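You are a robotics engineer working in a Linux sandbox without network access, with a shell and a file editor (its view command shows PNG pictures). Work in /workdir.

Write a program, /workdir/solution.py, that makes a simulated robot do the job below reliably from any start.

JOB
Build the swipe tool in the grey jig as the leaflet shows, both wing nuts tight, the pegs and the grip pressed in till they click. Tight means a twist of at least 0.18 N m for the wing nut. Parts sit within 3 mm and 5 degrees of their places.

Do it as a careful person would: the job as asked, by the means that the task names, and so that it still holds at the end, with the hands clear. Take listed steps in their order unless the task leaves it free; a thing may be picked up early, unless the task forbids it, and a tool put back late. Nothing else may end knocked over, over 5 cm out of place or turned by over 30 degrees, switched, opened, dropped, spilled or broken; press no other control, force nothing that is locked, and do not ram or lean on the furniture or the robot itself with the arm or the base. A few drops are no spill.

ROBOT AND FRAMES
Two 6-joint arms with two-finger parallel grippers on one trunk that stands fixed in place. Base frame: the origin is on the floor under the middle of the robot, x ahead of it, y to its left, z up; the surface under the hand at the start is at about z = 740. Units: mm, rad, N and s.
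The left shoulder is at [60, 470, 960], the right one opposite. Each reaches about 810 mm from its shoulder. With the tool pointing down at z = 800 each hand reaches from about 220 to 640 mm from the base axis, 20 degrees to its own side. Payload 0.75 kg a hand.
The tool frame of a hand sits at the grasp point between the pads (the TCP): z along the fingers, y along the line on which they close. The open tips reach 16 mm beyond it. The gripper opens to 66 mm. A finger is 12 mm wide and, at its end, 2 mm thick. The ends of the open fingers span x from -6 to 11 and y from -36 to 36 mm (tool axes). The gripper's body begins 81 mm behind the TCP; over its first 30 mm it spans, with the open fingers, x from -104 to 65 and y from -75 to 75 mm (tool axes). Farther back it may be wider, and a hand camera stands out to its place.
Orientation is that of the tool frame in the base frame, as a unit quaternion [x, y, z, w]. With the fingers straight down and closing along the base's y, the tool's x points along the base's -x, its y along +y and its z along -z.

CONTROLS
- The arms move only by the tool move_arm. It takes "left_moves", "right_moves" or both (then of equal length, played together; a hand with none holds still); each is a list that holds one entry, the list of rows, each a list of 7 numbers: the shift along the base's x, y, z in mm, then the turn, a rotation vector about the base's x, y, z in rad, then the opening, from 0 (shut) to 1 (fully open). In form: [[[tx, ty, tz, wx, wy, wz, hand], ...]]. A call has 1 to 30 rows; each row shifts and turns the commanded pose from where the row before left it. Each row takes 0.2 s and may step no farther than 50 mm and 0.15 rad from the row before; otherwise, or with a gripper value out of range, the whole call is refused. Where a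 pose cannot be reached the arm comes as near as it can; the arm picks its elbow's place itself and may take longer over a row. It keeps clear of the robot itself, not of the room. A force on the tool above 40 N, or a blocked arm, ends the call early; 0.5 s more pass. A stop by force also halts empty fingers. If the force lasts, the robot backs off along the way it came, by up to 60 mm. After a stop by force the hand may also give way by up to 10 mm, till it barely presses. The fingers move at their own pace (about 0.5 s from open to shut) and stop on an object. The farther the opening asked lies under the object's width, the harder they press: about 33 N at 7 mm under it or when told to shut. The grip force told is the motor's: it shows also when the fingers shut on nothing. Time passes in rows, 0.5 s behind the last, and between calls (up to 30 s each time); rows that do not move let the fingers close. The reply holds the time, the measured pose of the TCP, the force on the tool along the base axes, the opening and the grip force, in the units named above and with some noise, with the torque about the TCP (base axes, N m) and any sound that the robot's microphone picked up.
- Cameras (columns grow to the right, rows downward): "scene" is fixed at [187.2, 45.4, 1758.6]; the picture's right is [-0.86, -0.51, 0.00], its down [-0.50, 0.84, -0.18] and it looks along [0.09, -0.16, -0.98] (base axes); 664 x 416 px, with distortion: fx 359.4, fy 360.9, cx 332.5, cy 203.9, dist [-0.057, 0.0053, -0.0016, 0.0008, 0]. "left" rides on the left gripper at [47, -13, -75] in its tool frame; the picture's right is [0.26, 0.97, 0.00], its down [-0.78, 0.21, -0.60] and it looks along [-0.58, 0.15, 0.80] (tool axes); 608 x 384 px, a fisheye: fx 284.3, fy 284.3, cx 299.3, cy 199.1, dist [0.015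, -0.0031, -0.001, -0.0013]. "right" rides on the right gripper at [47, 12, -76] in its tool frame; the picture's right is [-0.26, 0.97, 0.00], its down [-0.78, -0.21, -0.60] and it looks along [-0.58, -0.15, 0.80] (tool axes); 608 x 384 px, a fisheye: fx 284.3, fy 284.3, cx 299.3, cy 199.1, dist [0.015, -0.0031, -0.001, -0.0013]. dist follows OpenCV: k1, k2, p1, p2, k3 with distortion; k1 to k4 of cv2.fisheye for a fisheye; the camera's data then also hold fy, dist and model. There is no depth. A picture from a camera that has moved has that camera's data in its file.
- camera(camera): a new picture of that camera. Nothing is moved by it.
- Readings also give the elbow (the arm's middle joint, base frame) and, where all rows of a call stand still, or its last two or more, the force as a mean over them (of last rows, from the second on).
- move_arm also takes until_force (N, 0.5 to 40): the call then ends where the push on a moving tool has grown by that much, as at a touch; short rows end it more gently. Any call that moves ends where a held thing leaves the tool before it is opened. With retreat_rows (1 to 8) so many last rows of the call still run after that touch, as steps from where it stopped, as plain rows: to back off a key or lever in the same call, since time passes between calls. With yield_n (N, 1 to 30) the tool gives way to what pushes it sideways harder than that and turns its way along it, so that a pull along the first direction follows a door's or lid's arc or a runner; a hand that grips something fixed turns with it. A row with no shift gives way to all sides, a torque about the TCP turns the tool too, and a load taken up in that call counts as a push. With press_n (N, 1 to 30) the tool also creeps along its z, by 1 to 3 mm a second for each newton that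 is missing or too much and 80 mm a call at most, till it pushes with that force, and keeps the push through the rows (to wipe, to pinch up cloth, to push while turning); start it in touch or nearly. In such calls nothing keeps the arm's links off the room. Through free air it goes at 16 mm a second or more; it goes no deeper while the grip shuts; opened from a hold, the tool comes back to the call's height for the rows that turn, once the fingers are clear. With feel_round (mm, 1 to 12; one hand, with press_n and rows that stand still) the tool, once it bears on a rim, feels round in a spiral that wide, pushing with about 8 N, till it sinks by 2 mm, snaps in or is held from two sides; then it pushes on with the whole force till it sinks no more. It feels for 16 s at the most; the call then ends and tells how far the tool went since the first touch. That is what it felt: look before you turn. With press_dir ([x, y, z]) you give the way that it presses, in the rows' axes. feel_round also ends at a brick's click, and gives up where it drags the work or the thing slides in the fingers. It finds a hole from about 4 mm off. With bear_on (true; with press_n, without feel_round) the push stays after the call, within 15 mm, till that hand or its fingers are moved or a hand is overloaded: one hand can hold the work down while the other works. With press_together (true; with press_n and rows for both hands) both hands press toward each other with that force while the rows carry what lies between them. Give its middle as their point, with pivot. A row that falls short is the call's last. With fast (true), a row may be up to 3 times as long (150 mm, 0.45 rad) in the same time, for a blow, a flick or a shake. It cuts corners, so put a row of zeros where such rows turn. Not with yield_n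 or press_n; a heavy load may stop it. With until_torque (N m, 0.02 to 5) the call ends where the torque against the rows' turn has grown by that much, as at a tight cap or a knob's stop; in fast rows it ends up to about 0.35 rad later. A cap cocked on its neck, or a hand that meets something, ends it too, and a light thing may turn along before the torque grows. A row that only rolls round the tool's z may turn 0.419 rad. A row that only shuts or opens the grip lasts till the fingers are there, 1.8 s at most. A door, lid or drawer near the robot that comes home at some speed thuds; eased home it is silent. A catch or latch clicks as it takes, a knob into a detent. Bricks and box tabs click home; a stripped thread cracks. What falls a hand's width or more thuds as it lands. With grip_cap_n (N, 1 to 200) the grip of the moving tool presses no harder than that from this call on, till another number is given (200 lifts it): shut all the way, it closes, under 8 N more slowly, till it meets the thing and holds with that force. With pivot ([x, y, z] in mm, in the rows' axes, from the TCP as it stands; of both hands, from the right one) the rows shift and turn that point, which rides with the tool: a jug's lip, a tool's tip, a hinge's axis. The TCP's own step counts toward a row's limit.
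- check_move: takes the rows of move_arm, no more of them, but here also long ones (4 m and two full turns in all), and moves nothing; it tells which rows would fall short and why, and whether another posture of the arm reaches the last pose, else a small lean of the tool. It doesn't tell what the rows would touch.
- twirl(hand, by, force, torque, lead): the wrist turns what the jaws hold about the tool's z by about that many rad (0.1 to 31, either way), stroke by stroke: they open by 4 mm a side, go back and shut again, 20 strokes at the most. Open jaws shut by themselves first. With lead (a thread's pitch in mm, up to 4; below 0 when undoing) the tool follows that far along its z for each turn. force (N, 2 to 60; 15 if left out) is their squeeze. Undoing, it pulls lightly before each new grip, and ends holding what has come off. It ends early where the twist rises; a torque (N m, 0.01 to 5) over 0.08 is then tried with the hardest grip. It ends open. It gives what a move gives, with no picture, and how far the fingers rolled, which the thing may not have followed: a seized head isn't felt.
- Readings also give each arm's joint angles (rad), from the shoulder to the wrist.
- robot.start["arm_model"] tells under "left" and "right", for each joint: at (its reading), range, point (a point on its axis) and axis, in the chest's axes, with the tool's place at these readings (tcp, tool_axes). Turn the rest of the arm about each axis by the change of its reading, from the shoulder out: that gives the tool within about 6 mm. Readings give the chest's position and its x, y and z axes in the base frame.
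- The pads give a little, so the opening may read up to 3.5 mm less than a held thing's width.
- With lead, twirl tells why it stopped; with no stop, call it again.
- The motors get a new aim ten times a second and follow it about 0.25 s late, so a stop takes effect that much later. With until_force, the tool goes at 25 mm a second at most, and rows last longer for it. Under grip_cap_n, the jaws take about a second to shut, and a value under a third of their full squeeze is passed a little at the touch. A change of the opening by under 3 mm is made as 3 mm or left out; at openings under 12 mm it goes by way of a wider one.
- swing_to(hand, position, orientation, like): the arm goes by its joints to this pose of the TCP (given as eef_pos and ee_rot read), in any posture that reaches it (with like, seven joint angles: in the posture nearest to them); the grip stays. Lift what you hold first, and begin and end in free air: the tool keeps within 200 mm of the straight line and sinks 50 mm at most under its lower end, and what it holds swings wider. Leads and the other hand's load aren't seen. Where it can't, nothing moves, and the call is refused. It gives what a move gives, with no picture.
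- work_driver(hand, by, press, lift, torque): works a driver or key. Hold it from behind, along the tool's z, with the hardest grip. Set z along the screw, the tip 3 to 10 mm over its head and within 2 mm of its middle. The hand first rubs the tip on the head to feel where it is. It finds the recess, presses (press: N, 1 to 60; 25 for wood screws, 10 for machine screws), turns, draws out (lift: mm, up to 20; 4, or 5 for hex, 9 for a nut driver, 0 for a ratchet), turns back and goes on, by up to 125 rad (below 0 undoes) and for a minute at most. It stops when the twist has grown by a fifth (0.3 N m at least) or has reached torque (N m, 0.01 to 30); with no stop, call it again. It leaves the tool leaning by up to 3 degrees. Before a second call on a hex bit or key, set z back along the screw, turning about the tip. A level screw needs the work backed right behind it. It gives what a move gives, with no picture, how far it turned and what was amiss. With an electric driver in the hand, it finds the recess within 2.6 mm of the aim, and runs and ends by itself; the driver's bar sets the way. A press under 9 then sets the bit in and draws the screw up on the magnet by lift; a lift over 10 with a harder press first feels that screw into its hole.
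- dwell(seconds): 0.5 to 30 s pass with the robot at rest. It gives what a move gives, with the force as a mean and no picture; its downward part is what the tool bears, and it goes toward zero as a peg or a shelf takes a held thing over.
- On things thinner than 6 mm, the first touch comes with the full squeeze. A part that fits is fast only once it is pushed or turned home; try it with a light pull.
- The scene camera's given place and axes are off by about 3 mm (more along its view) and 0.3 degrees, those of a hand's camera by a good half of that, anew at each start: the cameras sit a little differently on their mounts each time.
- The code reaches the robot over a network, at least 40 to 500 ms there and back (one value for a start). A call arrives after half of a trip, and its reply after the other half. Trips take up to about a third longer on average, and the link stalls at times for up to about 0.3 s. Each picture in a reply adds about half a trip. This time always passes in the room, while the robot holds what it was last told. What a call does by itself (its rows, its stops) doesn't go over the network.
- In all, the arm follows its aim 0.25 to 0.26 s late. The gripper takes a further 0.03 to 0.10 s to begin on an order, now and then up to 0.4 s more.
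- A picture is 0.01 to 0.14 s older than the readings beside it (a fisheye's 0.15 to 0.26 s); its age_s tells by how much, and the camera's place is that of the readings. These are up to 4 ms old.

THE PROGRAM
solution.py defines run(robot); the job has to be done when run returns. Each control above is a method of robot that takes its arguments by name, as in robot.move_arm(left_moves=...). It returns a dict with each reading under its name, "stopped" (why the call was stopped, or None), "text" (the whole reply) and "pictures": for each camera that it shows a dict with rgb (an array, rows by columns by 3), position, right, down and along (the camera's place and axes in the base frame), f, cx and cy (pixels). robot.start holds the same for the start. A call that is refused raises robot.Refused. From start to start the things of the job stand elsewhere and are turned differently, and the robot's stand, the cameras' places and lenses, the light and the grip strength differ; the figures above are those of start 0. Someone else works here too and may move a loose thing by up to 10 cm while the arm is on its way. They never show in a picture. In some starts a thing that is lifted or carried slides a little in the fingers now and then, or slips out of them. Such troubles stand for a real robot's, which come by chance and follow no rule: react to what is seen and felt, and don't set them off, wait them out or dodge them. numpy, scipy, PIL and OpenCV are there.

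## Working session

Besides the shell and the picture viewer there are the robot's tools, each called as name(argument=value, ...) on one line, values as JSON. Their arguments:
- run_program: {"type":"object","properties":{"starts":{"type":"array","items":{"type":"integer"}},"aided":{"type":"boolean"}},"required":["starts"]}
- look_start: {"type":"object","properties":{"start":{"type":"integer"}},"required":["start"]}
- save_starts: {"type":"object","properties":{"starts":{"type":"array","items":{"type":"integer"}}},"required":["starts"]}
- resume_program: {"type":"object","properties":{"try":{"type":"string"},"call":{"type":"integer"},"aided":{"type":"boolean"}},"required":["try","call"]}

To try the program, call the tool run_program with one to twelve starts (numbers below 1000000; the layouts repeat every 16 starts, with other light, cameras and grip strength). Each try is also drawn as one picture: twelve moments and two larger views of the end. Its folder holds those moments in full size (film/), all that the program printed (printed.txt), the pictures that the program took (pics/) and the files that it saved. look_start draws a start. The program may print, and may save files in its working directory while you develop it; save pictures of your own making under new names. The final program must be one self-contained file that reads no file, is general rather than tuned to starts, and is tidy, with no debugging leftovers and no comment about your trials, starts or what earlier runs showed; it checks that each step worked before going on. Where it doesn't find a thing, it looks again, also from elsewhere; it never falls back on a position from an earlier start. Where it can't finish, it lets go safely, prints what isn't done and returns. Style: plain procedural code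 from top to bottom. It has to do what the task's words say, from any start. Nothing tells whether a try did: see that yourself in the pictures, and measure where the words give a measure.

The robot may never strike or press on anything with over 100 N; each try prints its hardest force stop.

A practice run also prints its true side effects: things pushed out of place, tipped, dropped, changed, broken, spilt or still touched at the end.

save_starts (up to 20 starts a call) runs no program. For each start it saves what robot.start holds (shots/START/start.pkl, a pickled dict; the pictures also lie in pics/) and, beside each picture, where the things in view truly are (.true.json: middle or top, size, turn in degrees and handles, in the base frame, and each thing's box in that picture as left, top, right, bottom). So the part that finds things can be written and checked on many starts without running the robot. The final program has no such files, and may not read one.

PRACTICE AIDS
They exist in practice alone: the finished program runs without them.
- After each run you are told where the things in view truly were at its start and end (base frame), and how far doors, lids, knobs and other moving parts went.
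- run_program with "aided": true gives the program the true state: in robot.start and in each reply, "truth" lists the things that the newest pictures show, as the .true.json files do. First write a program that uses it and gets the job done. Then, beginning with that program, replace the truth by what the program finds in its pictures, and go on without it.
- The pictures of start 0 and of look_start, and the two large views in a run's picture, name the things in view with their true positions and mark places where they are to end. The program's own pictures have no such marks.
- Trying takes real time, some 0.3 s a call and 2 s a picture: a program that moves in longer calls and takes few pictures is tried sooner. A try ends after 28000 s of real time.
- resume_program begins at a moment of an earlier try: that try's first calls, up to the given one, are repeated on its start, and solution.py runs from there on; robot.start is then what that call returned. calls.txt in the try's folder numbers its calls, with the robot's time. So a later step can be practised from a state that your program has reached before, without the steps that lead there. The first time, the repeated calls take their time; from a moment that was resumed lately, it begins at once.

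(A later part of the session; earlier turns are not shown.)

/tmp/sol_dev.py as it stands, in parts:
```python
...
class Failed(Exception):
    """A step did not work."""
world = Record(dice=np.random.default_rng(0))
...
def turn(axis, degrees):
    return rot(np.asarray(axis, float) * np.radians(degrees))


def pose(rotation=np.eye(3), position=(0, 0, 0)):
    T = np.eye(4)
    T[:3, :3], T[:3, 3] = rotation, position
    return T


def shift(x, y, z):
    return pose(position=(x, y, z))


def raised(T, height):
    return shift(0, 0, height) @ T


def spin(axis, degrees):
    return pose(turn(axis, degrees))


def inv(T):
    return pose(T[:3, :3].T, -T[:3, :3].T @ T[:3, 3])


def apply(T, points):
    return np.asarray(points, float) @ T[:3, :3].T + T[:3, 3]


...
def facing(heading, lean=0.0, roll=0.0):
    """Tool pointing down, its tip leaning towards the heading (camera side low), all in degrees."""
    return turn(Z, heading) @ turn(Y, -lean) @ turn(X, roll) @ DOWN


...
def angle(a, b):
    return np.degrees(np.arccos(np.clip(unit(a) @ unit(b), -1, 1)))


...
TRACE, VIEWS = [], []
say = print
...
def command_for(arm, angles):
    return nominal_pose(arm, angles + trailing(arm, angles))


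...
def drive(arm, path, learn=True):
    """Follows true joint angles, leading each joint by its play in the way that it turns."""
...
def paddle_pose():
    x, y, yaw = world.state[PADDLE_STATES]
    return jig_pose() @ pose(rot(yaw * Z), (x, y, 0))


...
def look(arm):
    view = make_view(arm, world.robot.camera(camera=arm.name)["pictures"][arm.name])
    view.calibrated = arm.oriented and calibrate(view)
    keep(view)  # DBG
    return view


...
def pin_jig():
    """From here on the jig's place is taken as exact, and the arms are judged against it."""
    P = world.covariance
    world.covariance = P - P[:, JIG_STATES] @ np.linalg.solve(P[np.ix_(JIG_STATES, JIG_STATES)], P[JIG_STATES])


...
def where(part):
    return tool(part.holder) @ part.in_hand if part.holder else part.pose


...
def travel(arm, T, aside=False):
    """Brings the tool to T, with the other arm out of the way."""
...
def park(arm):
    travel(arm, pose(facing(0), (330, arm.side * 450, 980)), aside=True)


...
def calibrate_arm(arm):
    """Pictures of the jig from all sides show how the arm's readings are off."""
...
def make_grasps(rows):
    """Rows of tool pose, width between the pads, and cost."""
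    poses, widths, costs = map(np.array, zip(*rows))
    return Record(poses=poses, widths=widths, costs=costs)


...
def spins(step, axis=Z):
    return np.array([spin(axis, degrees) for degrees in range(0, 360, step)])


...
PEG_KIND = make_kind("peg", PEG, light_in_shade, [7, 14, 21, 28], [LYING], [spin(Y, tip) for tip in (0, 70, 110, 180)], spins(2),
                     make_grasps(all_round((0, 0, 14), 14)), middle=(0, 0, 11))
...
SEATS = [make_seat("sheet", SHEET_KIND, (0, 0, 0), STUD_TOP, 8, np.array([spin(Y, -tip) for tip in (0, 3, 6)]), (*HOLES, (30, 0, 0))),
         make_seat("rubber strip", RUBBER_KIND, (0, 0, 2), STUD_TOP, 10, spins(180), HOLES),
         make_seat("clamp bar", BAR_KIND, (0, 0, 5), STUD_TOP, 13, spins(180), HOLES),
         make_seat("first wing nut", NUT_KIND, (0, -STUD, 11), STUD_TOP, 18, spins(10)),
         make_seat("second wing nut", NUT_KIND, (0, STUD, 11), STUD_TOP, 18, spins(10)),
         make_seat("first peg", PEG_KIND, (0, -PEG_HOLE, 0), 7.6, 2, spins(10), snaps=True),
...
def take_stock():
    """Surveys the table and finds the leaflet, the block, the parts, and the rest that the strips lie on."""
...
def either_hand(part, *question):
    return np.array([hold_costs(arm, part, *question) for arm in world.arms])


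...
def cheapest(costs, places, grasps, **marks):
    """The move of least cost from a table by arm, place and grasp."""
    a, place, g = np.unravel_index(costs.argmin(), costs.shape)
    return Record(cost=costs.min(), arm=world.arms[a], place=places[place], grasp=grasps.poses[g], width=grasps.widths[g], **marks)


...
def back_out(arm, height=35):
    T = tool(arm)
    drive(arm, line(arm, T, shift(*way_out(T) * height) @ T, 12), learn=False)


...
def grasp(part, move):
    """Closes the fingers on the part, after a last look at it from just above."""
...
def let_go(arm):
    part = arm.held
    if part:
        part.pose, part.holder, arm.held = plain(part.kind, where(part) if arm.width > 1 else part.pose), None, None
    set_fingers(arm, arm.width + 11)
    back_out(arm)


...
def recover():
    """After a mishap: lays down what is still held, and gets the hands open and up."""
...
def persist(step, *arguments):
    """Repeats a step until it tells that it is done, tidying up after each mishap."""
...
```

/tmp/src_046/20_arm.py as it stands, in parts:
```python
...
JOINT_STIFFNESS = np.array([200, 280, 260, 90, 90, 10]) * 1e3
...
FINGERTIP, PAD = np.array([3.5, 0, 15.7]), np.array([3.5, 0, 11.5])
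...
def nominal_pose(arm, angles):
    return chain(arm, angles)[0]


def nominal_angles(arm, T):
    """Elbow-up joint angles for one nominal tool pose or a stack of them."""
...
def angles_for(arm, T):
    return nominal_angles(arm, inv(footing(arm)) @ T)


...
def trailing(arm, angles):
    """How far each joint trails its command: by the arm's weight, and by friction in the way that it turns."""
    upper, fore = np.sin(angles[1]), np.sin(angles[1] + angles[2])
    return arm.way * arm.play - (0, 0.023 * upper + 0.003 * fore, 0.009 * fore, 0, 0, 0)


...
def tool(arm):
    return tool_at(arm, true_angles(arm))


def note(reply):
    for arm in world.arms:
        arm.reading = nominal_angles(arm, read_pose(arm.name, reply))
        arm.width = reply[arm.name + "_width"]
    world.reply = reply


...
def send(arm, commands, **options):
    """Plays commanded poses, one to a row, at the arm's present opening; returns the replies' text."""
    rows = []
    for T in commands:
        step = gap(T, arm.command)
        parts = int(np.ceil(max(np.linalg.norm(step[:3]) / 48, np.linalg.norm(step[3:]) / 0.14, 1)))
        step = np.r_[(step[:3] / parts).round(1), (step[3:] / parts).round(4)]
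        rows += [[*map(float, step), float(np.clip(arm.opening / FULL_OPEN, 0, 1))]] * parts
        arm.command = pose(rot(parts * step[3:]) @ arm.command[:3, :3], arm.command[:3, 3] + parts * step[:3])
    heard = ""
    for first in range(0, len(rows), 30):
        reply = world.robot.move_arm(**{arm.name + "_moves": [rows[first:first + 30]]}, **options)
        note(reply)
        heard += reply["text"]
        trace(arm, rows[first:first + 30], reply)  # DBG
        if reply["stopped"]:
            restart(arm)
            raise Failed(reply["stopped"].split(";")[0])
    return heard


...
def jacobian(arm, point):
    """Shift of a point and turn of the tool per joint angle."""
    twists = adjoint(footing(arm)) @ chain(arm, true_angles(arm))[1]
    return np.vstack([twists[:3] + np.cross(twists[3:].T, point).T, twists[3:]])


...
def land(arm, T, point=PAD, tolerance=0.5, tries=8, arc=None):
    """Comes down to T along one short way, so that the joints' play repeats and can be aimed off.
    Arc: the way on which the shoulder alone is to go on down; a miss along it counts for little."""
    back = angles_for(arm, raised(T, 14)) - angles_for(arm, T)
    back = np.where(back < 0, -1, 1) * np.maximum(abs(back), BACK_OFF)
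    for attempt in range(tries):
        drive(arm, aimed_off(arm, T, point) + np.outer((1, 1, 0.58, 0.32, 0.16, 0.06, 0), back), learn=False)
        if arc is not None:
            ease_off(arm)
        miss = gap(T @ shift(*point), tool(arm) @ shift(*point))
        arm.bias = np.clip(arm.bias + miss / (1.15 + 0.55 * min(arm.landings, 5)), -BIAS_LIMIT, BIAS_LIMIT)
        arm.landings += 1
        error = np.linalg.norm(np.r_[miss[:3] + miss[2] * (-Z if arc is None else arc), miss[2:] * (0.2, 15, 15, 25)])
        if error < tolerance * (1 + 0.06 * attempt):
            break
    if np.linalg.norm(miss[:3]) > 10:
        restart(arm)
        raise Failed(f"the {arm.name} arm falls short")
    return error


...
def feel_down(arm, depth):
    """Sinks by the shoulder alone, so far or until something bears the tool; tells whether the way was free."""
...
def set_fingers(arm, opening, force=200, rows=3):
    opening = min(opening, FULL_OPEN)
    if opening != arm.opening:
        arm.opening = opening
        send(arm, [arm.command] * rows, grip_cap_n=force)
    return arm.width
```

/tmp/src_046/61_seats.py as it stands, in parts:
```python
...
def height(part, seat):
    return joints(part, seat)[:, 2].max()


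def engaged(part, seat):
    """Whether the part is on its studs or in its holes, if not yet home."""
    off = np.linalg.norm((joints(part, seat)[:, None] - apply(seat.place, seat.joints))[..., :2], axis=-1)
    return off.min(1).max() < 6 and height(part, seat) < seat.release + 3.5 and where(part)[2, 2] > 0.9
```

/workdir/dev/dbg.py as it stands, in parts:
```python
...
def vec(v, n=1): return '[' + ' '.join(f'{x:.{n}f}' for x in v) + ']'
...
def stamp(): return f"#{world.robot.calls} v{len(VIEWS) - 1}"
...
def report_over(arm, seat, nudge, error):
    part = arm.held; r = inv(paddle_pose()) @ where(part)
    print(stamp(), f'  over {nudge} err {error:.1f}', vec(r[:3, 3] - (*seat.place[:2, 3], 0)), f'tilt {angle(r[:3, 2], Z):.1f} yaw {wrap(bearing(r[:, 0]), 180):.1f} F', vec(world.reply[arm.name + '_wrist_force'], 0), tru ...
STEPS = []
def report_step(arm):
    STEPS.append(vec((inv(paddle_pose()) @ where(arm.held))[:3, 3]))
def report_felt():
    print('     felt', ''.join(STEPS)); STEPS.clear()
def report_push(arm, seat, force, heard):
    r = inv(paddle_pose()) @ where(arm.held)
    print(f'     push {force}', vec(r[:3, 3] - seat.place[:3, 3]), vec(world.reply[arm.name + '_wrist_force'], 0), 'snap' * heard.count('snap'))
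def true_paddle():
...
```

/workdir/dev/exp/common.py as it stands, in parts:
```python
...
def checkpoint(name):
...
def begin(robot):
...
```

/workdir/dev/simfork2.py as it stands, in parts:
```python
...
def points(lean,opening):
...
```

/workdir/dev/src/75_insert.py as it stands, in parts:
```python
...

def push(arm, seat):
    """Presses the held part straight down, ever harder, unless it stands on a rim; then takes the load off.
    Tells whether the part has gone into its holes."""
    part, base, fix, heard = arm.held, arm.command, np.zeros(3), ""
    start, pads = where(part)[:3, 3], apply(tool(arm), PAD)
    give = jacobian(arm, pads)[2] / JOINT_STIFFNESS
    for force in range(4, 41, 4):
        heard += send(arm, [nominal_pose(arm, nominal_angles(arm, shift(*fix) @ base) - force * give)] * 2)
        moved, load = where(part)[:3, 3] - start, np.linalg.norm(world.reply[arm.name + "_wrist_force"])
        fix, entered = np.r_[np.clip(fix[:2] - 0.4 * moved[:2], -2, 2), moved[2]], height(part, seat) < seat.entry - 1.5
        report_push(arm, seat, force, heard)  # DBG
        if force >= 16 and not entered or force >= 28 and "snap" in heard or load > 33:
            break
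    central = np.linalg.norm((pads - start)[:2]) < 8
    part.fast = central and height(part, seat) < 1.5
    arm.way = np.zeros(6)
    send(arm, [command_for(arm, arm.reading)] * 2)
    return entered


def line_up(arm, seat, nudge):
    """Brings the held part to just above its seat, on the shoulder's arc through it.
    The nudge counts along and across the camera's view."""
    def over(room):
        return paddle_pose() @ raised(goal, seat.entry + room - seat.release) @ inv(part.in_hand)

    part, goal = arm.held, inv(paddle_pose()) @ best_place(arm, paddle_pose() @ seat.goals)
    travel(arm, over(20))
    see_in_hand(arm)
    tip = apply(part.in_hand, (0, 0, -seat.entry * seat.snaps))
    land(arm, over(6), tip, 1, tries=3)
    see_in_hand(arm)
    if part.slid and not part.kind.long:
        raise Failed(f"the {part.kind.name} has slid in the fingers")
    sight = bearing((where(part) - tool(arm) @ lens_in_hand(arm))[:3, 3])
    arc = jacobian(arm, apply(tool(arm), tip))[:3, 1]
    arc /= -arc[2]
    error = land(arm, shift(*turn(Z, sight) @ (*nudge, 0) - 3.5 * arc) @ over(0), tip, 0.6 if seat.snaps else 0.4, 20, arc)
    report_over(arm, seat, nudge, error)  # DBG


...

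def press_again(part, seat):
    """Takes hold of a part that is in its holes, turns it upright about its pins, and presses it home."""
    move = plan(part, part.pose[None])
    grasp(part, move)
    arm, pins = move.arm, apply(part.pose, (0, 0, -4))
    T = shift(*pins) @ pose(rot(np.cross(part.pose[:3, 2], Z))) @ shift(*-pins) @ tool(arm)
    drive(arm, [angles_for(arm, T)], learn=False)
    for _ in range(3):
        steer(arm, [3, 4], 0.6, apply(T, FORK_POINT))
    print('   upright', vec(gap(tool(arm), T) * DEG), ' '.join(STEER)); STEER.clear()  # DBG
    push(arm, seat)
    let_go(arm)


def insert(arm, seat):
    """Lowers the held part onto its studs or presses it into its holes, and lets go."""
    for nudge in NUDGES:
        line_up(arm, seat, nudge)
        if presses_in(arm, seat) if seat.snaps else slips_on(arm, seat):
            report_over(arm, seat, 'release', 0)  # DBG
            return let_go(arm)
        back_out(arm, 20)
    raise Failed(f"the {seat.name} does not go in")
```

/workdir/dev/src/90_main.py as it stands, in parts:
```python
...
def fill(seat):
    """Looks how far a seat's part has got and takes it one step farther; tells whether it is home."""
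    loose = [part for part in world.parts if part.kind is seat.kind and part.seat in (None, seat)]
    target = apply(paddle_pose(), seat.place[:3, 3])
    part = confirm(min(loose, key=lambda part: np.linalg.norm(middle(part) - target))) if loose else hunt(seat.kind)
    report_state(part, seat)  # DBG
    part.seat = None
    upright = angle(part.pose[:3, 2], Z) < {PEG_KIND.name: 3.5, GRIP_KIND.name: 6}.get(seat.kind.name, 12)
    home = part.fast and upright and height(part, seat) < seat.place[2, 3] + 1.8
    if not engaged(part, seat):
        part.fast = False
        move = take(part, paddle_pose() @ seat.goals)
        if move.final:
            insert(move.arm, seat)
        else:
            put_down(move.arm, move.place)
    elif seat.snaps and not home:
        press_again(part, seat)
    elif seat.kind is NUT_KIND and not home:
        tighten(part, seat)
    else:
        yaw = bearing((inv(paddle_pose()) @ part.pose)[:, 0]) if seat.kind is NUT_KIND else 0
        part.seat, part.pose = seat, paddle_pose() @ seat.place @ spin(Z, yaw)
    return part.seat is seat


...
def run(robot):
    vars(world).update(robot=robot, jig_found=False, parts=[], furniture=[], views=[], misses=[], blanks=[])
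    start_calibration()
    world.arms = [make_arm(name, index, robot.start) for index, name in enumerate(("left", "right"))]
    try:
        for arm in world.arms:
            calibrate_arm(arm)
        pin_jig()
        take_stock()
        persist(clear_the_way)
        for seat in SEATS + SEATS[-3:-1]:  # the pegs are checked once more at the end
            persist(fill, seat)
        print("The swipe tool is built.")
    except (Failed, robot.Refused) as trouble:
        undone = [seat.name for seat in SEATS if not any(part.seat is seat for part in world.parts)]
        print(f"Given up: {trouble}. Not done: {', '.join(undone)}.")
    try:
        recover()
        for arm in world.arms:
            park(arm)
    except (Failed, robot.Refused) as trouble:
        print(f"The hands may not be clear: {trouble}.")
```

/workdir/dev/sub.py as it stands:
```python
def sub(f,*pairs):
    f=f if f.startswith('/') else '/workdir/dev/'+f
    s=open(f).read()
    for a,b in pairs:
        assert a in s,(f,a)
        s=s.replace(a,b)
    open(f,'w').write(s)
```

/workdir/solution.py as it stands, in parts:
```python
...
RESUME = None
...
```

```bash
cd /workdir/dev && cat > /tmp/e.py <<'EOF'
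from sub import sub
s=open('src/75_insert.py').read()
a=s.index('def push(');b=s.index('def line_up(')
s=s[:a]+'''def push(arm, part, seat, drag=np.zeros(3)):
    """Presses the part down, ever harder, unless it stands on a rim; then takes most of the load off.
    Drag: how far to draw it sideways meanwhile. Tells whether the part has gone into its holes."""
    def moved():
        return apply(tool(arm), origin) - start

    def entered():
        return level + moved()[2] < seat.entry - 1.5

    base, level, fix, world.heard = arm.command, height(part, seat), np.zeros(3), ""
    start, pads = where(part)[:3, 3], apply(tool(arm), PAD)
    origin, give = apply(inv(tool(arm)), start), jacobian(arm, pads)[2] / JOINT_STIFFNESS
    with suppress(Failed):
        for force in range(4, 41, 4):
            aside = drag * min(force / 16, 1)
            send(arm, [nominal_pose(arm, nominal_angles(arm, shift(*fix + aside) @ base) - force * give)] * 2)
            fix = np.r_[np.clip(fix - 0.4 * (moved() - aside), -2, 2)[:2], moved()[2]]
            load = np.linalg.norm(world.reply[arm.name + "_wrist_force"])
            report_push(arm, force, moved() - aside + level * Z)  # DBG
            if force >= 16 and not entered() or force >= 20 and load > 22 and "snap" in world.heard or load > 32:
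                break
    part.fast = np.linalg.norm((pads - start)[:2]) < 8 and level + moved()[2] < 1.5
    if entered():
        part.pose = paddle_pose() @ seat.place
        part.in_hand = inv(tool(arm)) @ part.pose
    arm.way, inside = np.zeros(6), entered()
    send(arm, [nominal_pose(arm, arm.reading + trailing(arm, arm.reading) - 3 * give)] * 2)
    return inside


def poise(arm, T, point, tolerance):
    """Lands the tool just short of T, on the arc along which the shoulder will carry its point there."""
    arc = jacobian(arm, apply(tool(arm), point))[:3, 1]
    arc /= -arc[2]
    return land(arm, shift(*-3.5 * arc) @ T, point, tolerance, 20, arc)


'''+s[b:]
a=s.index('def press_again(');b=s.index('def insert(')
s=s[:a]+s[b:]
s=s.rstrip('\n')+'''


def press_again(part, seat):
    """Presses a part that is in its holes home with the shut fingertips, drawing its top over its pins."""
    corner, place = FINGERTIP + 5 * X, shift(*apply(part.pose, part.kind.points.max(0) * Z))
    ways = make_grasps((pose(facing(heading, lean)) @ shift(*-corner), 0, lean / 30)
                       for heading in range(0, 360, 10) for lean in range(10, 56, 5))
    move = cheapest(either_hand(part, place[None], ways, 30) + ways.costs, place[None], ways)
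    if move.cost > 100:
        raise Failed(f"no hand reaches the {seat.name}")
    arm, T = move.arm, place @ move.grasp
    print(stamp(), 'thumb', arm.name[0], f'cost {move.cost:.1f} lean {angle(T[:3, 2], -Z):.0f} q2 {angles_for(arm, T)[2]:.2f}')  # DBG
    set_fingers(arm, 30)
    travel(arm, raised(T, 20))
    look(arm)
    set_fingers(arm, 0, rows=5)
    poise(arm, T, corner, 0.8)
    feel_down(arm, 10)
    print('   at top', vec(apply(tool(arm), corner) - place[:3, 3]))  # DBG
    push(arm, part, seat, (apply(part.pose, -4 * Z) - place[:3, 3]) * (1, 1, 0))
    back_out(arm)
'''
open('src/75_insert.py','w').write(s)
sub('src/75_insert.py',
('''    arc = jacobian(arm, apply(tool(arm), tip))[:3, 1]
    arc /= -arc[2]
    error = land(arm, shift(*turn(Z, sight) @ (*nudge, 0) - 3.5 * arc) @ over(0), tip, 0.6 if seat.snaps else 0.4, 20, arc)
    report_over(arm, seat, nudge, error)  # DBG
''','''    poise(arm, shift(*turn(Z, sight) @ (*nudge, 0)) @ over(0), tip, 0.6 if seat.snaps else 0.4)
    report_over(arm, seat, nudge, arm.error)  # DBG
'''),('push(arm, seat)\n\n\ndef insert','push(arm, arm.held, seat)\n\n\ndef insert'),
('    return land(arm, shift(*-3.5','    land(arm, shift(*-3.5'))
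sub('src/20_arm.py',
('''        raise Failed(f"the {arm.name} arm falls short")
    return error
''','''        raise Failed(f"the {arm.name} arm falls short")
    arm.error = error  # DBG
'''),
('''at the arm's present opening; returns the replies' text."""''','''at the arm's present opening."""'''),
('''    heard = ""
    for first''','''    for first'''),
('''        heard += reply["text"]
''',''),
('''            raise Failed(reply["stopped"].split(";")[0])
    return heard
''','''            raise Failed(reply["stopped"].split(";")[0])
'''),
('''    world.reply = reply
''','''    world.reply, world.heard = reply, world.heard + reply["text"].partition("heard:")[2].partition("\\n")[0]
'''))
sub('src/61_seats.py',
('''    return off.min(1).max() < 6 and height(part, seat) < seat.release + 3.5 and where(part)[2, 2] > 0.9''',
'''    highest = seat.entry - 0.5 if seat.snaps else seat.release + 3.5
    return off.min(1).max() < 6 and height(part, seat) < highest and where(part)[2, 2] > 0.9'''))
sub('src/90_main.py',
('''    home = part.fast and upright and height(part, seat) < seat.place[2, 3] + 1.8
''','''    popped = world.heard.rfind("pop") > world.heard.rfind("snap")
    home = part.fast and upright and not popped and height(part, seat) < seat.place[2, 3] + 1.8
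'''),('misses=[], blanks=[])','misses=[], blanks=[], heard="")'))
sub('dbg.py',
('misses=[], blanks=[])','misses=[], blanks=[], heard="")'),
('''    STEPS.append(vec((inv(paddle_pose()) @ where(arm.held))[:3, 3]))''','''    STEPS.append(vec((inv(paddle_pose()) @ (where(arm.held) if arm.held else tool(arm) @ shift(*FINGERTIP)))[:3, 3]))'''),
('''def report_push(arm, seat, force, heard):
    r = inv(paddle_pose()) @ where(arm.held)
    print(f'     push {force}', vec(r[:3, 3] - seat.place[:3, 3]), vec(world.reply[arm.name + '_wrist_force'], 0), 'snap' * heard.count('snap'))''',
'''def report_push(arm, force, moved):
    print(f'     push {force}', vec(moved), vec(world.reply[arm.name + '_wrist_force'], 0), world.heard)'''))
EOF
PYTHONPATH=. python3 /tmp/e.py
python3 - <<'EOF'
import pickle
L=pickle.load(open('/workdir/runs/046_start135/log.pkl','rb'))
print(repr(L['trace'][1246]['reply']['text']))
EOF
grep -n "land(" src/*.py
```

```text
"time_s: 3239.1\nleft_eef_pos: [335.1, 456.0, 989.8]\nleft_ee_rot: [0.019, 0.998, 0.041, 0.033]\nleft_wrist_force: [0.1, -0.3, -0.1]\nleft_torque: [0.0, -0.03, 0.04]\nleft_width: 66.1\nleft_grip_force: 0.1\nleft_joint angles: [0.115, -0.283, 0.0, 2.112, -0.094, 1.258, 0.099]\nleft_elbow: [34.0, 473.0, 1265.1]\nright_eef_pos: [400.0, -26.5, 782.3]\nright_ee_rot: [0.999, -0.018, -0.031, -0.019]\nright_wrist_force: [10.5, 13.5, -1.3]\nright_torque: [-0.16, 0.15, 0.01]\nright_width: 25.1\nright_grip_force: 28.1\nright_joint angles: [0.892, 0.951, 0.0, 0.972, 0.075, 1.225, -2.241]\nright_elbow: [234.9, -253.1, 1086.1]\nright joints allow a turn about the tool's z of: [5.236, -0.698]\nchest position: [-0.1, 0.0, 960.0]\nchest axes: [[1.0, 0.0, 0.0001], [0.0, 1.0, 0.0], [-0.0001, 0.0, 1.0]]\nheard: pop"
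src/20_arm.py:207:def land(arm, T, point=PAD, tolerance=0.5, tries=8, arc=None):
src/70_carry.py:48:    land(arm, shift(*up * HOVER) @ part.pose @ move.grasp, tolerance=2, tries=2)
src/70_carry.py:57:    land(arm, shift(*up * HOVER) @ T, tolerance=0.8, tries=4)
src/70_carry.py:99:    land(arm, raised(T, 10), tolerance=1.5, tries=3)
src/75_insert.py:40:    land(arm, shift(*-3.5 * arc) @ T, point, tolerance, 20, arc)
src/75_insert.py:53:    land(arm, over(6), tip, 1, tries=3)
```

```bash
cd /workdir/dev && cat > /tmp/e.py <<'EOF'
from sub import sub
sub('src/75_insert.py',
('''    part.fast = np.linalg.norm((pads - start)[:2]) < 8 and level + moved()[2] < 1.5
    if entered():
        part.pose = paddle_pose() @ seat.place
        part.in_hand = inv(tool(arm)) @ part.pose
    arm.way, inside = np.zeros(6), entered()
''','''    inside, part.fast = entered(), np.linalg.norm((pads - start)[:2]) < 8 and level + moved()[2] < 1.5
    if inside:
        part.pose = paddle_pose() @ seat.place
        part.in_hand = inv(tool(arm)) @ part.pose
    arm.way = np.zeros(6)
'''))
EOF
grep -q "arm.way, inside = " src/75_insert.py && PYTHONPATH=. python3 /tmp/e.py; cat src/75_insert.py
cat > exp/tilt.py <<'EOF'
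strong = presses_in
def presses_in(arm, seat):
    JOINT_STIFFNESS[:] *= 6
    try: return strong(arm, seat)
    finally: JOINT_STIFFNESS[:] /= 6
@guarded
def run(robot):
    begin(robot)
    try:
        if not RESUME:
            world.tag = 'cal'
            for arm in world.arms: calibrate_arm(arm)
            pin_jig(); world.tag = 'survey'; take_stock(); checkpoint('stock')
        for k, seat in enumerate(SEATS):
            if seat.snaps and not any(p.seat is seat for p in world.parts):
                persist(fill, seat); checkpoint(f's{k}')
            if seat.kind is PEG_KIND:
                part = [p for p in world.parts if p.seat is seat][0]
                for az in ((20, 200), (110, 290))[k % 2]:
                    print('TILT', az)
                    places = part.pose @ spins(15)
                    move = cheapest(either_hand(part, places, PEG_KIND.grasps, 10, 1), places, PEG_KIND.grasps, loose=False)
                    part.pose = move.place
                    grasp(part, move); arm = move.arm
                    pins = apply(part.pose, (0, 0, -4))
                    T = shift(*pins - 2 * Z) @ spin(turn(Z, az) @ X, 11) @ shift(*-pins) @ tool(arm)
                    drive(arm, [angles_for(arm, T)], learn=False)
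                    arm.way = np.zeros(6); send(arm, [command_for(arm, arm.reading)] * 2)
                    let_go(arm)
                    persist(fill, seat)
        say('built', world.reply['time_s'], 'calls', world.robot.calls, 'views', len(VIEWS), 'cpu', round(time.process_time()))
    except (Failed, robot.Refused) as trouble:
        say('GIVEN UP', world.tag, trouble)
    recover()
    for arm in world.arms: park(arm)
EOF
python3 build.py tilt
```

```text
# ---------------------------------------------------------------- getting a part into its seat

NUDGES = ((0, 0), (0, 0), (0.8, 0), (-0.8, 0), (0, 0.7), (0, -0.7), (0, 0), (1.6, 0), (-1.6, 0))


def push(arm, part, seat, drag=np.zeros(3)):
    """Presses the part down, ever harder, unless it stands on a rim; then takes most of the load off.
    Drag: how far to draw it sideways meanwhile. Tells whether the part has gone into its holes."""
    def moved():
        return apply(tool(arm), origin) - start

    def entered():
        return level + moved()[2] < seat.entry - 1.5

    base, level, fix, world.heard = arm.command, height(part, seat), np.zeros(3), ""
    start, pads = where(part)[:3, 3], apply(tool(arm), PAD)
    origin, give = apply(inv(tool(arm)), start), jacobian(arm, pads)[2] / JOINT_STIFFNESS
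    with suppress(Failed):
        for force in range(4, 41, 4):
            aside = drag * min(force / 16, 1)
            send(arm, [nominal_pose(arm, nominal_angles(arm, shift(*fix + aside) @ base) - force * give)] * 2)
            fix = np.r_[np.clip(fix - 0.4 * (moved() - aside), -2, 2)[:2], moved()[2]]
            load = np.linalg.norm(world.reply[arm.name + "_wrist_force"])
            report_push(arm, force, moved() - aside + level * Z)  # DBG
            if force >= 16 and not entered() or force >= 20 and load > 22 and "snap" in world.heard or load > 32:
                break
    inside, part.fast = entered(), np.linalg.norm((pads - start)[:2]) < 8 and level + moved()[2] < 1.5
    if inside:
        part.pose = paddle_pose() @ seat.place
        part.in_hand = inv(tool(arm)) @ part.pose
    arm.way = np.zeros(6)
    send(arm, [nominal_pose(arm, arm.reading + trailing(arm, arm.reading) - 3 * give)] * 2)
    return inside


def poise(arm, T, point, tolerance):
    """Lands the tool just short of T, on the arc along which the shoulder will carry its point there."""
    arc = jacobian(arm, apply(tool(arm), point))[:3, 1]
    arc /= -arc[2]
    land(arm, shift(*-3.5 * arc) @ T, point, tolerance, 20, arc)


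def line_up(arm, seat, nudge):
    """Brings the held part to just above its seat, on the shoulder's arc through it.
    The nudge counts along and across the camera's view."""
    def over(room):
        return paddle_pose() @ raised(goal, seat.entry + room - seat.release) @ inv(part.in_hand)

    part, goal = arm.held, inv(paddle_pose()) @ best_place(arm, paddle_pose() @ seat.goals)
    travel(arm, over(20))
    see_in_hand(arm)
    tip = apply(part.in_hand, (0, 0, -seat.entry * seat.snaps))
    land(arm, over(6), tip, 1, tries=3)
    see_in_hand(arm)
    if part.slid and not part.kind.long:
        raise Failed(f"the {part.kind.name} has slid in the fingers")
    sight = bearing((where(part) - tool(arm) @ lens_in_hand(arm))[:3, 3])
    poise(arm, shift(*turn(Z, sight) @ (*nudge, 0)) @ over(0), tip, 0.6 if seat.snaps else 0.4)
    report_over(arm, seat, nudge, arm.error)  # DBG


def slips_on(arm, seat):
    """Lowers the held part down its studs, unless it stands on their tops."""
    part = arm.held
    if not feel_down(arm, height(part, seat) - seat.entry + 3):
        return False
    sink(arm, 2)
    see_in_hand(arm)
    report_over(arm, seat, 'down', 0)  # DBG
    if height(part, seat) > seat.entry - 3:
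        return False
    sink(arm, max(height(part, seat) - seat.release, 0) + 1)
    return True


def presses_in(arm, seat):
    feel_down(arm, height(arm.held, seat) - seat.entry + 1.5)
    return height(arm.held, seat) < seat.entry + 1.2 and push(arm, arm.held, seat)


def insert(arm, seat):
    """Lowers the held part onto its studs or presses it into its holes, and lets go."""
    for nudge in NUDGES:
        line_up(arm, seat, nudge)
        if presses_in(arm, seat) if seat.snaps else slips_on(arm, seat):
            report_over(arm, seat, 'release', 0)  # DBG
            return let_go(arm)
        back_out(arm, 20)
    raise Failed(f"the {seat.name} does not go in")


def press_again(part, seat):
    """Presses a part that is in its holes home with the shut fingertips, drawing its top over its pins."""
    corner, place = FINGERTIP + 5 * X, shift(*apply(part.pose, part.kind.points.max(0) * Z))
    ways = make_grasps((pose(facing(heading, lean)) @ shift(*-corner), 0, lean / 30)
                       for heading in range(0, 360, 10) for lean in range(10, 56, 5))
    move = cheapest(either_hand(part, place[None], ways, 30) + ways.costs, place[None], ways)
    if move.cost > 100:
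        raise Failed(f"no hand reaches the {seat.name}")
    arm, T = move.arm, place @ move.grasp
    print(stamp(), 'thumb', arm.name[0], f'cost {move.cost:.1f} lean {angle(T[:3, 2], -Z):.0f} q2 {angles_for(arm, T)[2]:.2f}')  # DBG
    set_fingers(arm, 30)
    travel(arm, raised(T, 20))
    look(arm)
    set_fingers(arm, 0, rows=5)
    poise(arm, T, corner, 0.8)
    feel_down(arm, 10)
    print('   at top', vec(apply(tool(arm), corner) - place[:3, 3]))  # DBG
    push(arm, part, seat, (apply(part.pose, -4 * Z) - place[:3, 3]) * (1, 1, 0))
    back_out(arm)
2254 lines
```

run_program(starts=[141,130], aided=true)

```text
start 141: the program ran to its end; ended at 1359 s after 682 calls; force stops 1, the hardest at 40 N; side effects: none; picture: runs/048_start141/film.png
truly, at the start (base frame, mm): swipe sheet middle [462.0, 312.0, 761.0], turned -13.0 degrees; rubber strip middle [448.0, 253.0, 761.0], turned -13.0 degrees; clamp bar middle [436.0, 202.0, 763.0], turned -13.0 degrees; wing nut middle [356.0, -85.0, 747.0], turned -115.0 degrees; wing nut middle [391.0, -229.0, 750.0], turned -160.0 degrees; guide peg middle [384.0, -168.0, 747.0], turned -84.0 degrees; guide peg middle [339.0, -202.0, 747.0], turned 35.0 degrees; teal grip middle [489.0, -319.0, 751.0], turned 100.0 degrees; strip rest middle [450.0, 263.0, 750.0], turned -103.0 degrees; parts block middle [490.0, -190.0, 750.0], turned -90.0 degrees; swipe paddle middle [478.0, 25.0, 768.0], turned -90.0 degrees
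truly, at the end (base frame, mm): swipe sheet middle [462.0, 312.0, 761.0], turned -13.0 degrees; rubber strip middle [448.0, 253.0, 761.0], turned -13.0 degrees; clamp bar middle [436.0, 202.0, 763.0], turned -13.0 degrees; wing nut middle [356.0, -85.0, 747.0], turned -115.0 degrees; wing nut middle [391.0, -229.0, 750.0], turned -160.0 degrees; guide peg middle [545.0, -56.0, 769.0], turned -75.0 degrees; guide peg middle [545.0, 108.0, 769.0], turned 138.0 degrees; teal grip middle [455.0, 26.0, 766.0], turned -90.0 degrees; teal t-shirt middle [503.0, -620.0, 770.0], its own corners (two of the hem, then the upper outer ends) [[426.0, -599.0, 742.0], [492.0, -649.0, 745.0], [491.0, -706.0, 741.0], [448.0, -531.0, 741.0]], the middle of its top edge [602.0, -645.0, 749.0], 17% lying open; strip rest middle [450.0, 263.0, 750.0], turned -103.0 degrees; parts block middle [490.0, -190.0, 750.0], turned -90.0 degrees
built 1346.3 calls 677 views 155 cpu 152

start 130: the program ran to its end; ended at 2049 s after 957 calls; force stops 0; side effects: none; picture: runs/048_start130/film.png
truly, at the start (base frame, mm): swipe sheet middle [478.0, 206.0, 761.0], turned -4.0 degrees; rubber strip middle [474.0, 146.0, 761.0], turned -4.0 degrees; clamp bar middle [471.0, 93.0, 763.0], turned -4.0 degrees; wing nut middle [397.0, -281.0, 747.0], turned 126.0 degrees; wing nut middle [427.0, -366.0, 747.0], turned -127.0 degrees; guide peg middle [468.0, -418.0, 747.0], turned 151.0 degrees; guide peg middle [688.0, -291.0, 747.0], turned 89.0 degrees; teal grip middle [618.0, -224.0, 750.0], turned -87.0 degrees; strip rest middle [475.0, 156.0, 750.0], turned -94.0 degrees; swipe paddle middle [528.0, -75.0, 768.0], turned -90.0 degrees; parts block middle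 [588.0, -302.0, 750.0], turned -87.0 degrees
truly, at the end (base frame, mm): swipe sheet middle [479.0, 206.0, 761.0], turned -4.0 degrees; rubber strip middle [475.0, 146.0, 761.0], turned -4.0 degrees; clamp bar middle [471.0, 93.0, 763.0], turned -4.0 degrees; wing nut middle [397.0, -281.0, 747.0], turned 126.0 degrees; wing nut middle [427.0, -366.0, 747.0], turned -127.0 degrees; guide peg middle [595.0, 7.0, 769.0], turned 90.0 degrees; guide peg middle [595.0, -157.0, 769.0], turned -74.0 degrees; teal grip middle [505.0, -75.0, 766.0], turned -90.0 degrees; parts block middle [588.0, -302.0, 750.0], turned -87.0 degrees; strip rest middle [475.0, 156.0, 750.0], turned -94.0 degrees; teal t-shirt middle [554.0, -720.0, 770.0], its own corners (two of the hem, then the upper outer ends) [[476.0, -699.0, 742.0], [543.0, -749.0, 745.0], [541.0, -806.0, 741.0], [499.0, -631.0, 741.0]], the middle of its top edge [652.0, -745.0, 749.0], 17% lying open
built 2035.2 calls 952 views 221 cpu 195
```

```bash
cd /workdir && cat > dev/pushes.sh <<'EOF'
#!/bin/bash
awk '/== first peg/{f=1} f' $1/debug.txt | grep -v 'checkpoint\|felt\|hand \|hover\|at grasp\|width\| plan \| put ' | awk '
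/push /{gsub(/[\[\]]/,""); p=p " " $2 ":(" $3 "," $4 "," $5 ")" $8 ($9?"!":""); next}
{ if (p) {print "     push" p; p=""}
  if ($0 ~ / locate /) {sub(/n [0-9] belief.*moved \[[^]]*\]/,"")}; print substr($0,1,110)}'
EOF
chmod +x dev/pushes.sh; dev/pushes.sh runs/048_start141
```

```text
#142 v67 == first peg [-161 -196 -14] loose  
#168 v71 locate peg r [-100 -62 -2]  tilt 90 true[-0 -1 0] tilt 90
#168 v71 == first peg [-103 -65 -2] loose  
#188 v75   over (0, 0) err 0.3 [1.0 0.4 10.5] tilt 0.2 yaw 69.9 F [-6 -3 6] true[-1 -0 0] tilt 1
     push 4:(-0.4,-0.1,6.5)8 8:(-0.2,-0.0,6.0)10 12:(-0.0,0.1,5.9)12 16:(0.0,0.2,5.9)10 20:(0.3,0.3,5.7)11 24:(0.4,0.4,5.7)9 28:(0.5,0.5,5.7)11 32:(0.5,0.2,5.6)12 36:(0.4,0.2,5.2)10 40:(0.4,0.2,5.1)11
#206 v75   over release err 0.0 [-0.1 0.1 -0.2] tilt 0.1 yaw -0.0 F [5 3 -4] true[1 -0 5] tilt 1
#215 v78 locate peg r [-0 -82 11]  tilt 1 true[-0 -0 0] tilt 1
#215 v78 == first peg [1 -82 16] engaged h 4.9 
#215 v78 thumb r cost 1.2 lean 25 q2 0.78
   at top [0.5 1.1 0.2]
     push 4:(0.7,1.0,4.7)10 8:(0.4,0.4,4.4)14 12:(-3.3,4.4,2.7)16 16:(-3.8,5.4,2.4)24 20:(-5.1,5.1,2.2)27
#250 v82 locate peg r [0 -82 11]  tilt 12 true[-1 0 0] tilt 12
#250 v82 == first peg [-2 -80 14] engaged h 2.8 
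#250 v82 thumb r cost 1.2 lean 20 q2 0.61
   at top [1.3 -0.3 0.7]
     push 4:(-1.3,0.7,2.6)10 8:(-2.2,1.8,2.4)13 12:(-2.7,3.3,2.3)18 16:(-4.6,3.1,1.0)20 20:(-0.7,-1.3,-0.0)24!
#276 v86 locate peg r [0 -82 11]  tilt 1 true[-0 -0 -0] tilt 1
#276 v86 == first peg [-1 -83 11] engaged h 0.0 fast
TILT 110
#296 v90 locate peg r [3 -81 13]  tilt 3 true[-0 0 1] tilt 4
#296 v90 == first peg [1 -81 11] engaged h 0.2 fast
TILT 290
#316 v94 locate peg r [-2 -83 12]  tilt 5 true[-0 -0 1] tilt 6
#316 v94 == first peg [-2 -82 11] engaged h 0.4 fast
#316 v94 thumb r cost 1.2 lean 20 q2 0.63
   at top [0.8 0.1 0.5]
     push 4:(0.1,0.2,0.3)9 8:(0.2,1.1,0.1)14 12:(0.1,0.6,0.1)18 16:(-0.5,-0.5,0.1)21 20:(0.2,-0.5,-0.1)26 24:(0.3,-0.5,-0.1)29 28:(-0.7,-1.3,-0.5)30
#343 v98 locate peg r [0 -82 11]  tilt 0 true[0 0 0] tilt 0
#343 v98 == first peg [-0 -82 11] engaged h -0.4 fast
#349 v101 locate peg r [-203 -226 -14]  tilt 90 true[-1 0 0] tilt 90
#349 v101 == second peg [-203 -226 -14] loose  
#380 v106 locate peg r [-100 -61 -2]  tilt 90 true[-1 -0 -0] tilt 90
#380 v106 == second peg [-99 -66 -2] loose  
#387 v109 locate peg l [-99 -66 -2]  tilt 90 true[-1 -1 -0] tilt 90
#407 v113   over (0, 0) err 0.4 [0.9 -0.6 10.7] tilt 0.3 yaw 0.1 F [1 1 2] true[-1 -0 0] tilt 1
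     push 4:(0.0,0.0,6.3)7 8:(0.5,-0.3,6.1)8 12:(0.4,-0.3,5.8)10 16:(0.5,-0.3,5.7)8 20:(0.4,-0.3,5.6)9 24:(0.3,-0.2,5.5)10 28:(0.4,-0.1,5.3)8 32:(0.4,-0.1,5.2)10 36:(0.3,-0.1,5.2)11 40:(0.3,-0.1,5.1)9
#425 v113   over release err 0.0 [-0.1 -0.1 0.0] tilt 0.1 yaw 0.1 F [-3 2 0] true[-0 0 6] tilt 1
#434 v116 locate peg l [0 82 11]  tilt 1 true[-0 -0 1] tilt 1
#434 v116 == second peg [0 82 16] engaged h 5.2 
#434 v116 thumb l cost 0.9 lean 15 q2 0.75
   at top [1.7 -0.5 0.3]
     push 4:(0.2,-0.3,5.1)11 8:(0.5,0.6,4.5)14 12:(3.2,5.3,2.9)16 16:(4.1,5.6,2.7)19 20:(4.8,6.2,2.0)26
#466 v120 locate peg l [0 82 11]  tilt 12 true[-0 0 0] tilt 12
#466 v120 == second peg [2 85 14] engaged h 3.1 
#466 v120 thumb l cost 0.9 lean 15 q2 0.75
   at top [1.6 -1.6 0.4]
     push 4:(1.0,1.1,3.0)9 8:(2.2,2.2,2.9)13 12:(3.3,3.4,2.9)17 16:(3.4,5.2,2.9)20 20:(3.5,5.3,2.8)26 24:(3.4,5.6,1.5)27
#496 v124 locate peg l [-0 82 11]  tilt 8 true[-0 0 0] tilt 8
#496 v124 == second peg [1 84 12] engaged h 0.8 fast
#496 v124 thumb l cost 0.9 lean 15 q2 0.75
   at top [1.2 -0.9 0.3]
     push 4:(0.4,1.0,0.7)8 8:(1.1,1.7,0.7)14 12:(0.4,2.7,0.7)16 16:(0.4,3.2,0.7)21 20:(-1.1,2.8,-0.3)25 24:(-0.9,1.3,-0.3)30 28:(-1.2,1.4,-0.4)32
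#523 v128 locate peg l [-0 82 11]  tilt 0 true[-1 0 0] tilt 0
#523 v128 == second peg [0 82 11] engaged h -0.3 fast
TILT 20
#541 v132 locate peg l [1 79 13]  tilt 8 true[-0 -0 1] tilt 8
#541 v132 == second peg [1 80 11] engaged h 0.4 fast
#541 v132 thumb l cost 0.9 lean 15 q2 0.72
   at top [1.0 0.2 0.4]
     push 4:(0.1,-0.8,0.2)10 8:(-0.6,-0.7,0.1)14 12:(-0.7,-1.8,-0.0)16 16:(-0.0,0.0,-0.6)21 20:(-0.2,0.3,-0.7)25 24:(-0.9,0.7,-0.8)26 28:(-0.8,0.9,-0.9)33
#571 v136 locate peg l [0 82 11]  tilt 1 true[-0 -0 0] tilt 0
#571 v136 == second peg [-0 82 11] engaged h -0.3 fast
TILT 200
#592 v140 locate peg l [-0 84 11]  tilt 6 true[-1 -0 1] tilt 7
#592 v140 == second peg [-0 84 11] engaged h 0.3 fast
#592 v140 thumb l cost 0.8 lean 15 q2 0.77
   at top [1.1 -0.5 0.3]
     push 4:(0.2,0.8,0.2)10 8:(0.4,1.6,0.1)15 12:(1.0,2.5,-0.0)17 16:(0.7,3.4,-0.0)20 20:(-0.3,2.1,-0.1)23 24:(-0.1,1.3,-0.6)28 28:(-0.5,1.5,-0.6)34
#624 v144 locate peg l [0 82 11]  tilt 0 true[-0 -0 0] tilt 0
#624 v144 == second peg [-0 83 11] engaged h -0.1 fast
#631 v147 locate grip r [-57 -344 -6]  tilt 0 true[-0 0 0] tilt 0
#631 v147 == grip [-57 -344 -6] loose  
#651 v151   over (0, 0) err 0.3 [0.6 1.3 11.7] tilt 0.1 yaw -0.1 F [-9 -18 1] true[-1 -0 0] tilt 0
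     push 4:(0.2,0.3,6.3)4 8:(-0.3,-1.3,2.9)4 12:(-0.2,-1.2,1.6)7 16:(0.4,-0.9,1.6)10 20:(0.8,0.3,1.4)8 24:(0.8,0.3,1.4)9 28:(1.0,0.4,1.4)10 32:(1.0,0.4,1.3)11 36:(1.0,0.4,1.5)9 40:(0.9,0.3,1.5)11
#668 v151   over release err 0.0 [-0.1 0.1 -0.1] tilt 0.2 yaw 0.0 F [11 21 -2] true[-0 1 1] tilt 0
#677 v154 locate grip l [-90 -0 7]  tilt 1 true[-1 0 1] tilt 0
#677 v154 == grip [-90 0 8] engaged h 1.6 fast
```

```bash
cd /workdir && dev/pushes.sh runs/048_start130
```

```text
#166 v77 == first peg [93 -213 -14] loose  
#195 v81 locate peg r [-69 -62 -2]  tilt 90 true[-1 1 0] tilt 90
#195 v81 == first peg [-68 -56 -2] loose  
#219 v85   over (0, 0) err 0.5 [1.7 0.6 11.8] tilt 0.2 yaw 70.0 F [-2 -0 4] true[-0 -1 0] tilt 0
     push 4:(-0.1,-0.0,6.1)7 8:(-0.0,-0.0,5.8)8 12:(0.1,0.0,5.4)10 16:(0.2,-0.2,5.0)8 20:(0.2,-0.1,5.0)9 24:(0.2,-0.1,4.9)10 28:(0.2,-0.1,4.6)11 32:(0.3,-0.1,4.3)12 36:(0.4,-0.1,3.9)13 40:(0.6,0.1,3.6)11
#239 v85   over release err 0.0 [-0.3 -0.0 0.2] tilt 0.5 yaw 0.5 F [-9 -3 7] true[-0 -0 4] tilt 0
#248 v88 locate peg r [-0 -82 11]  tilt 0 true[-0 0 0] tilt 0
#248 v88 == first peg [0 -82 15] engaged h 3.8 
#248 v88 thumb r cost 0.9 lean 15 q2 0.72
   at top [0.9 0.3 0.2]
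     push 4:(-0.1,-0.0,3.6)9 8:(-0.5,-0.5,3.0)13 12:(-1.9,-0.7,-0.3)15! 16:(-1.1,-0.4,-0.6)21! 20:(-1.1,-0.4,-0.6)25!
#282 v92 locate peg r [0 -82 11]  tilt 1 true[-0 0 0] tilt 0
#282 v92 == first peg [0 -82 11] engaged h -0.2 fast
TILT 110
#300 v96 locate peg r [3 -81 12]  tilt 7 true[-0 0 0] tilt 8
#300 v96 == first peg [2 -81 11] engaged h 0.6 fast
#300 v96 thumb r cost 0.9 lean 15 q2 0.68
   at top [1.4 0.1 0.3]
     push 4:(0.9,0.3,0.3)8 8:(1.0,-0.5,-0.0)12 12:(1.8,-0.7,-0.3)17 16:(-0.4,-0.5,-0.8)21 20:(-1.1,-0.6,-1.0)25 24:(-1.2,-0.7,-1.2)27 28:(-1.2,-0.8,-1.3)31
#333 v100 locate peg r [-0 -82 11]  tilt 1 true[-0 -0 0] tilt 0
#333 v100 == first peg [0 -82 11] engaged h -0.4 
#333 v100 thumb r cost 0.9 lean 15 q2 0.72
   at top [1.0 1.2 0.4]
     push 4:(0.1,0.1,-0.6)10 8:(0.1,0.1,-0.8)13 12:(-0.0,0.0,-0.7)18 16:(0.1,0.1,-1.0)21 20:(0.0,0.1,-1.2)25 24:(-0.3,-0.1,-1.3)30
#371 v104 locate peg r [-0 -82 11]  tilt 0 true[-1 -0 0] tilt 0
#371 v104 == first peg [0 -82 11] engaged h -0.4 fast
TILT 290
#392 v108 locate peg r [2 -83 11]  tilt 1 true[-0 -0 0] tilt 1
#392 v108 == first peg [0 -82 11] engaged h -0.3 fast
#454 v138 locate peg r [-204 -334 -15]  tilt 89 true[-2 0 0] tilt 90
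#454 v138 == second peg [-202 -334 -14] loose  
Trying again: the peg has slid in the fingers.
#494 v145 locate peg r [-101 -61 8]  tilt 0 true[0 1 1] tilt 0
#494 v145 == second peg [-102 -61 9] loose  
Trying again: the peg sits badly in the fingers.
#528 v150 locate peg r [-120 -170 -4]  tilt 1 true[-1 -0 1] tilt 0
#528 v150 == second peg [-122 -168 -3] loose  
Trying again: the peg is not where it was.
#543 v154 locate peg r [-122 -168 -3]  tilt 1 true[-1 0 1] tilt 0
#549 v157 locate peg r [-122 -168 -3]  tilt 0 true[-1 -0 1] tilt 0
#549 v157 == second peg [-122 -168 -3] loose  
Trying again: the peg has slid in the fingers.
#594 v164 locate peg r [-99 -63 5]  tilt 0 true[-1 1 1] tilt 0
#594 v164 == second peg [-98 -69 9] loose  
Trying again: the peg sits badly in the fingers.
#629 v169 locate peg r [-98 -63 8]  tilt 0 true[-1 0 1] tilt 0
#629 v169 == second peg [-97 -66 9] loose  
Trying again: the peg sits badly in the fingers.
#664 v174 locate peg r [-120 -170 -7]  tilt 0 true[-0 0 1] tilt 0
#664 v174 == second peg [-120 -174 -3] loose  
#685 v178   over (0, 0) err 0.3 [0.5 0.2 10.0] tilt 0.0 yaw 30.1 F [4 4 3] true[-0 1 0] tilt 0
     push 4:(-0.1,0.0,5.7)8 8:(0.4,0.4,5.7)8 12:(0.5,0.5,5.2)6 16:(0.1,0.2,5.2)8 20:(0.1,0.2,5.1)8 24:(0.3,0.4,4.1)8 28:(0.1,0.4,4.0)11 32:(-0.1,0.5,3.9)9 36:(0.2,0.4,4.0)10 40:(0.1,0.5,3.8)10
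#703 v178   over release err 0.0 [0.4 -0.0 0.5] tilt 0.2 yaw 0.2 F [3 4 0] true[-0 1 5] tilt 2
#712 v181 locate peg l [0 82 11]  tilt 1 true[-0 0 -0] tilt 2
#712 v181 == second peg [1 82 15] engaged h 4.3 
#712 v181 thumb l cost 2.0 lean 40 q2 0.67
   at top [0.4 -0.9 0.3]
     push 4:(0.9,-0.1,4.2)8 8:(1.4,1.3,3.1)11 12:(-0.7,1.4,-0.2)15! 16:(-0.8,0.5,-0.6)22! 20:(-0.9,0.6,-0.8)26!
#743 v185 locate peg l [0 82 11]  tilt 1 true[-0 0 0] tilt 0
#743 v185 == second peg [-0 82 11] engaged h -0.0 fast
TILT 20
#763 v189 locate peg l [0 79 15]  tilt 7 true[-1 0 1] tilt 6
#763 v189 == second peg [0 80 11] engaged h 0.5 fast
#763 v189 thumb l cost 2.0 lean 40 q2 0.64
   at top [0.1 -0.1 0.5]
     push 4:(0.6,-1.1,0.3)8 8:(0.5,-0.8,-0.0)13 12:(1.0,-0.4,-0.5)18 16:(0.8,-0.6,-0.7)18 20:(0.5,-0.1,-0.9)24
#795 v193 locate peg l [0 82 11]  tilt 1 true[-0 -0 0] tilt 1
#795 v193 == second peg [-0 82 11] engaged h -0.0 fast
TILT 200
   restart in drive [-8.3 5.7 -19.0 -0.1 2.0 -0.2]
#815 v197 locate peg l [1 83 16]  tilt 6 true[-1 0 1] tilt 6
#815 v197 == second peg [0 83 11] engaged h 0.3 fast
#815 v197 thumb l cost 2.0 lean 40 q2 0.68
   at top [1.2 -1.5 0.9]
     push 4:(-0.4,0.6,0.0)10 8:(-0.0,0.6,-0.3)14 12:(-0.6,0.6,-0.8)18 16:(-0.3,1.4,-1.0)23 20:(-0.5,1.5,-1.1)27 24:(-0.8,1.4,-1.3)32
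#844 v201 locate peg l [0 82 11]  tilt 1 true[-1 0 0] tilt 0
#844 v201 == second peg [-0 82 11] engaged h -0.1 fast
#853 v204 locate grip r [23 -147 -8]  tilt 35 true[-1 0 -0] tilt 34
#853 v204 == grip [23 -147 -8] loose  
#879 v208 locate grip r [-99 -60 9]  tilt 87 true[-1 0 1] tilt 88
#879 v208 == grip [-99 -56 9] loose  
#910 v213 locate grip r [-98 -62 5]  tilt 36 true[-1 0 0] tilt 34
#910 v213 == grip [-98 -70 4] loose  
#929 v217   over (0, 0) err 0.3 [1.1 1.0 12.1] tilt 0.0 yaw -0.2 F [-0 -1 3] true[1 -0 1] tilt 1
     push 4:(0.0,0.1,5.8)3 8:(-0.2,0.2,5.6)2 12:(-0.6,0.3,4.2)2 16:(-1.3,-0.1,2.6)3 20:(-1.3,0.1,1.0)3 24:(-1.1,0.5,0.3)7 28:(-0.1,0.6,0.3)7 32:(-0.1,0.7,0.2)7 36:(-0.1,0.7,0.2)8 40:(-0.1,0.8,0.1)9
#943 v217   over release err 0.0 [0.1 0.2 0.3] tilt 0.1 yaw 0.0 F [10 11 -1] true[-1 -0 1] tilt 0
#952 v220 locate grip r [-90 0 7]  tilt 1 true[-1 -0 1] tilt 0
#952 v220 == grip [-90 0 8] engaged h 1.4 fast
```

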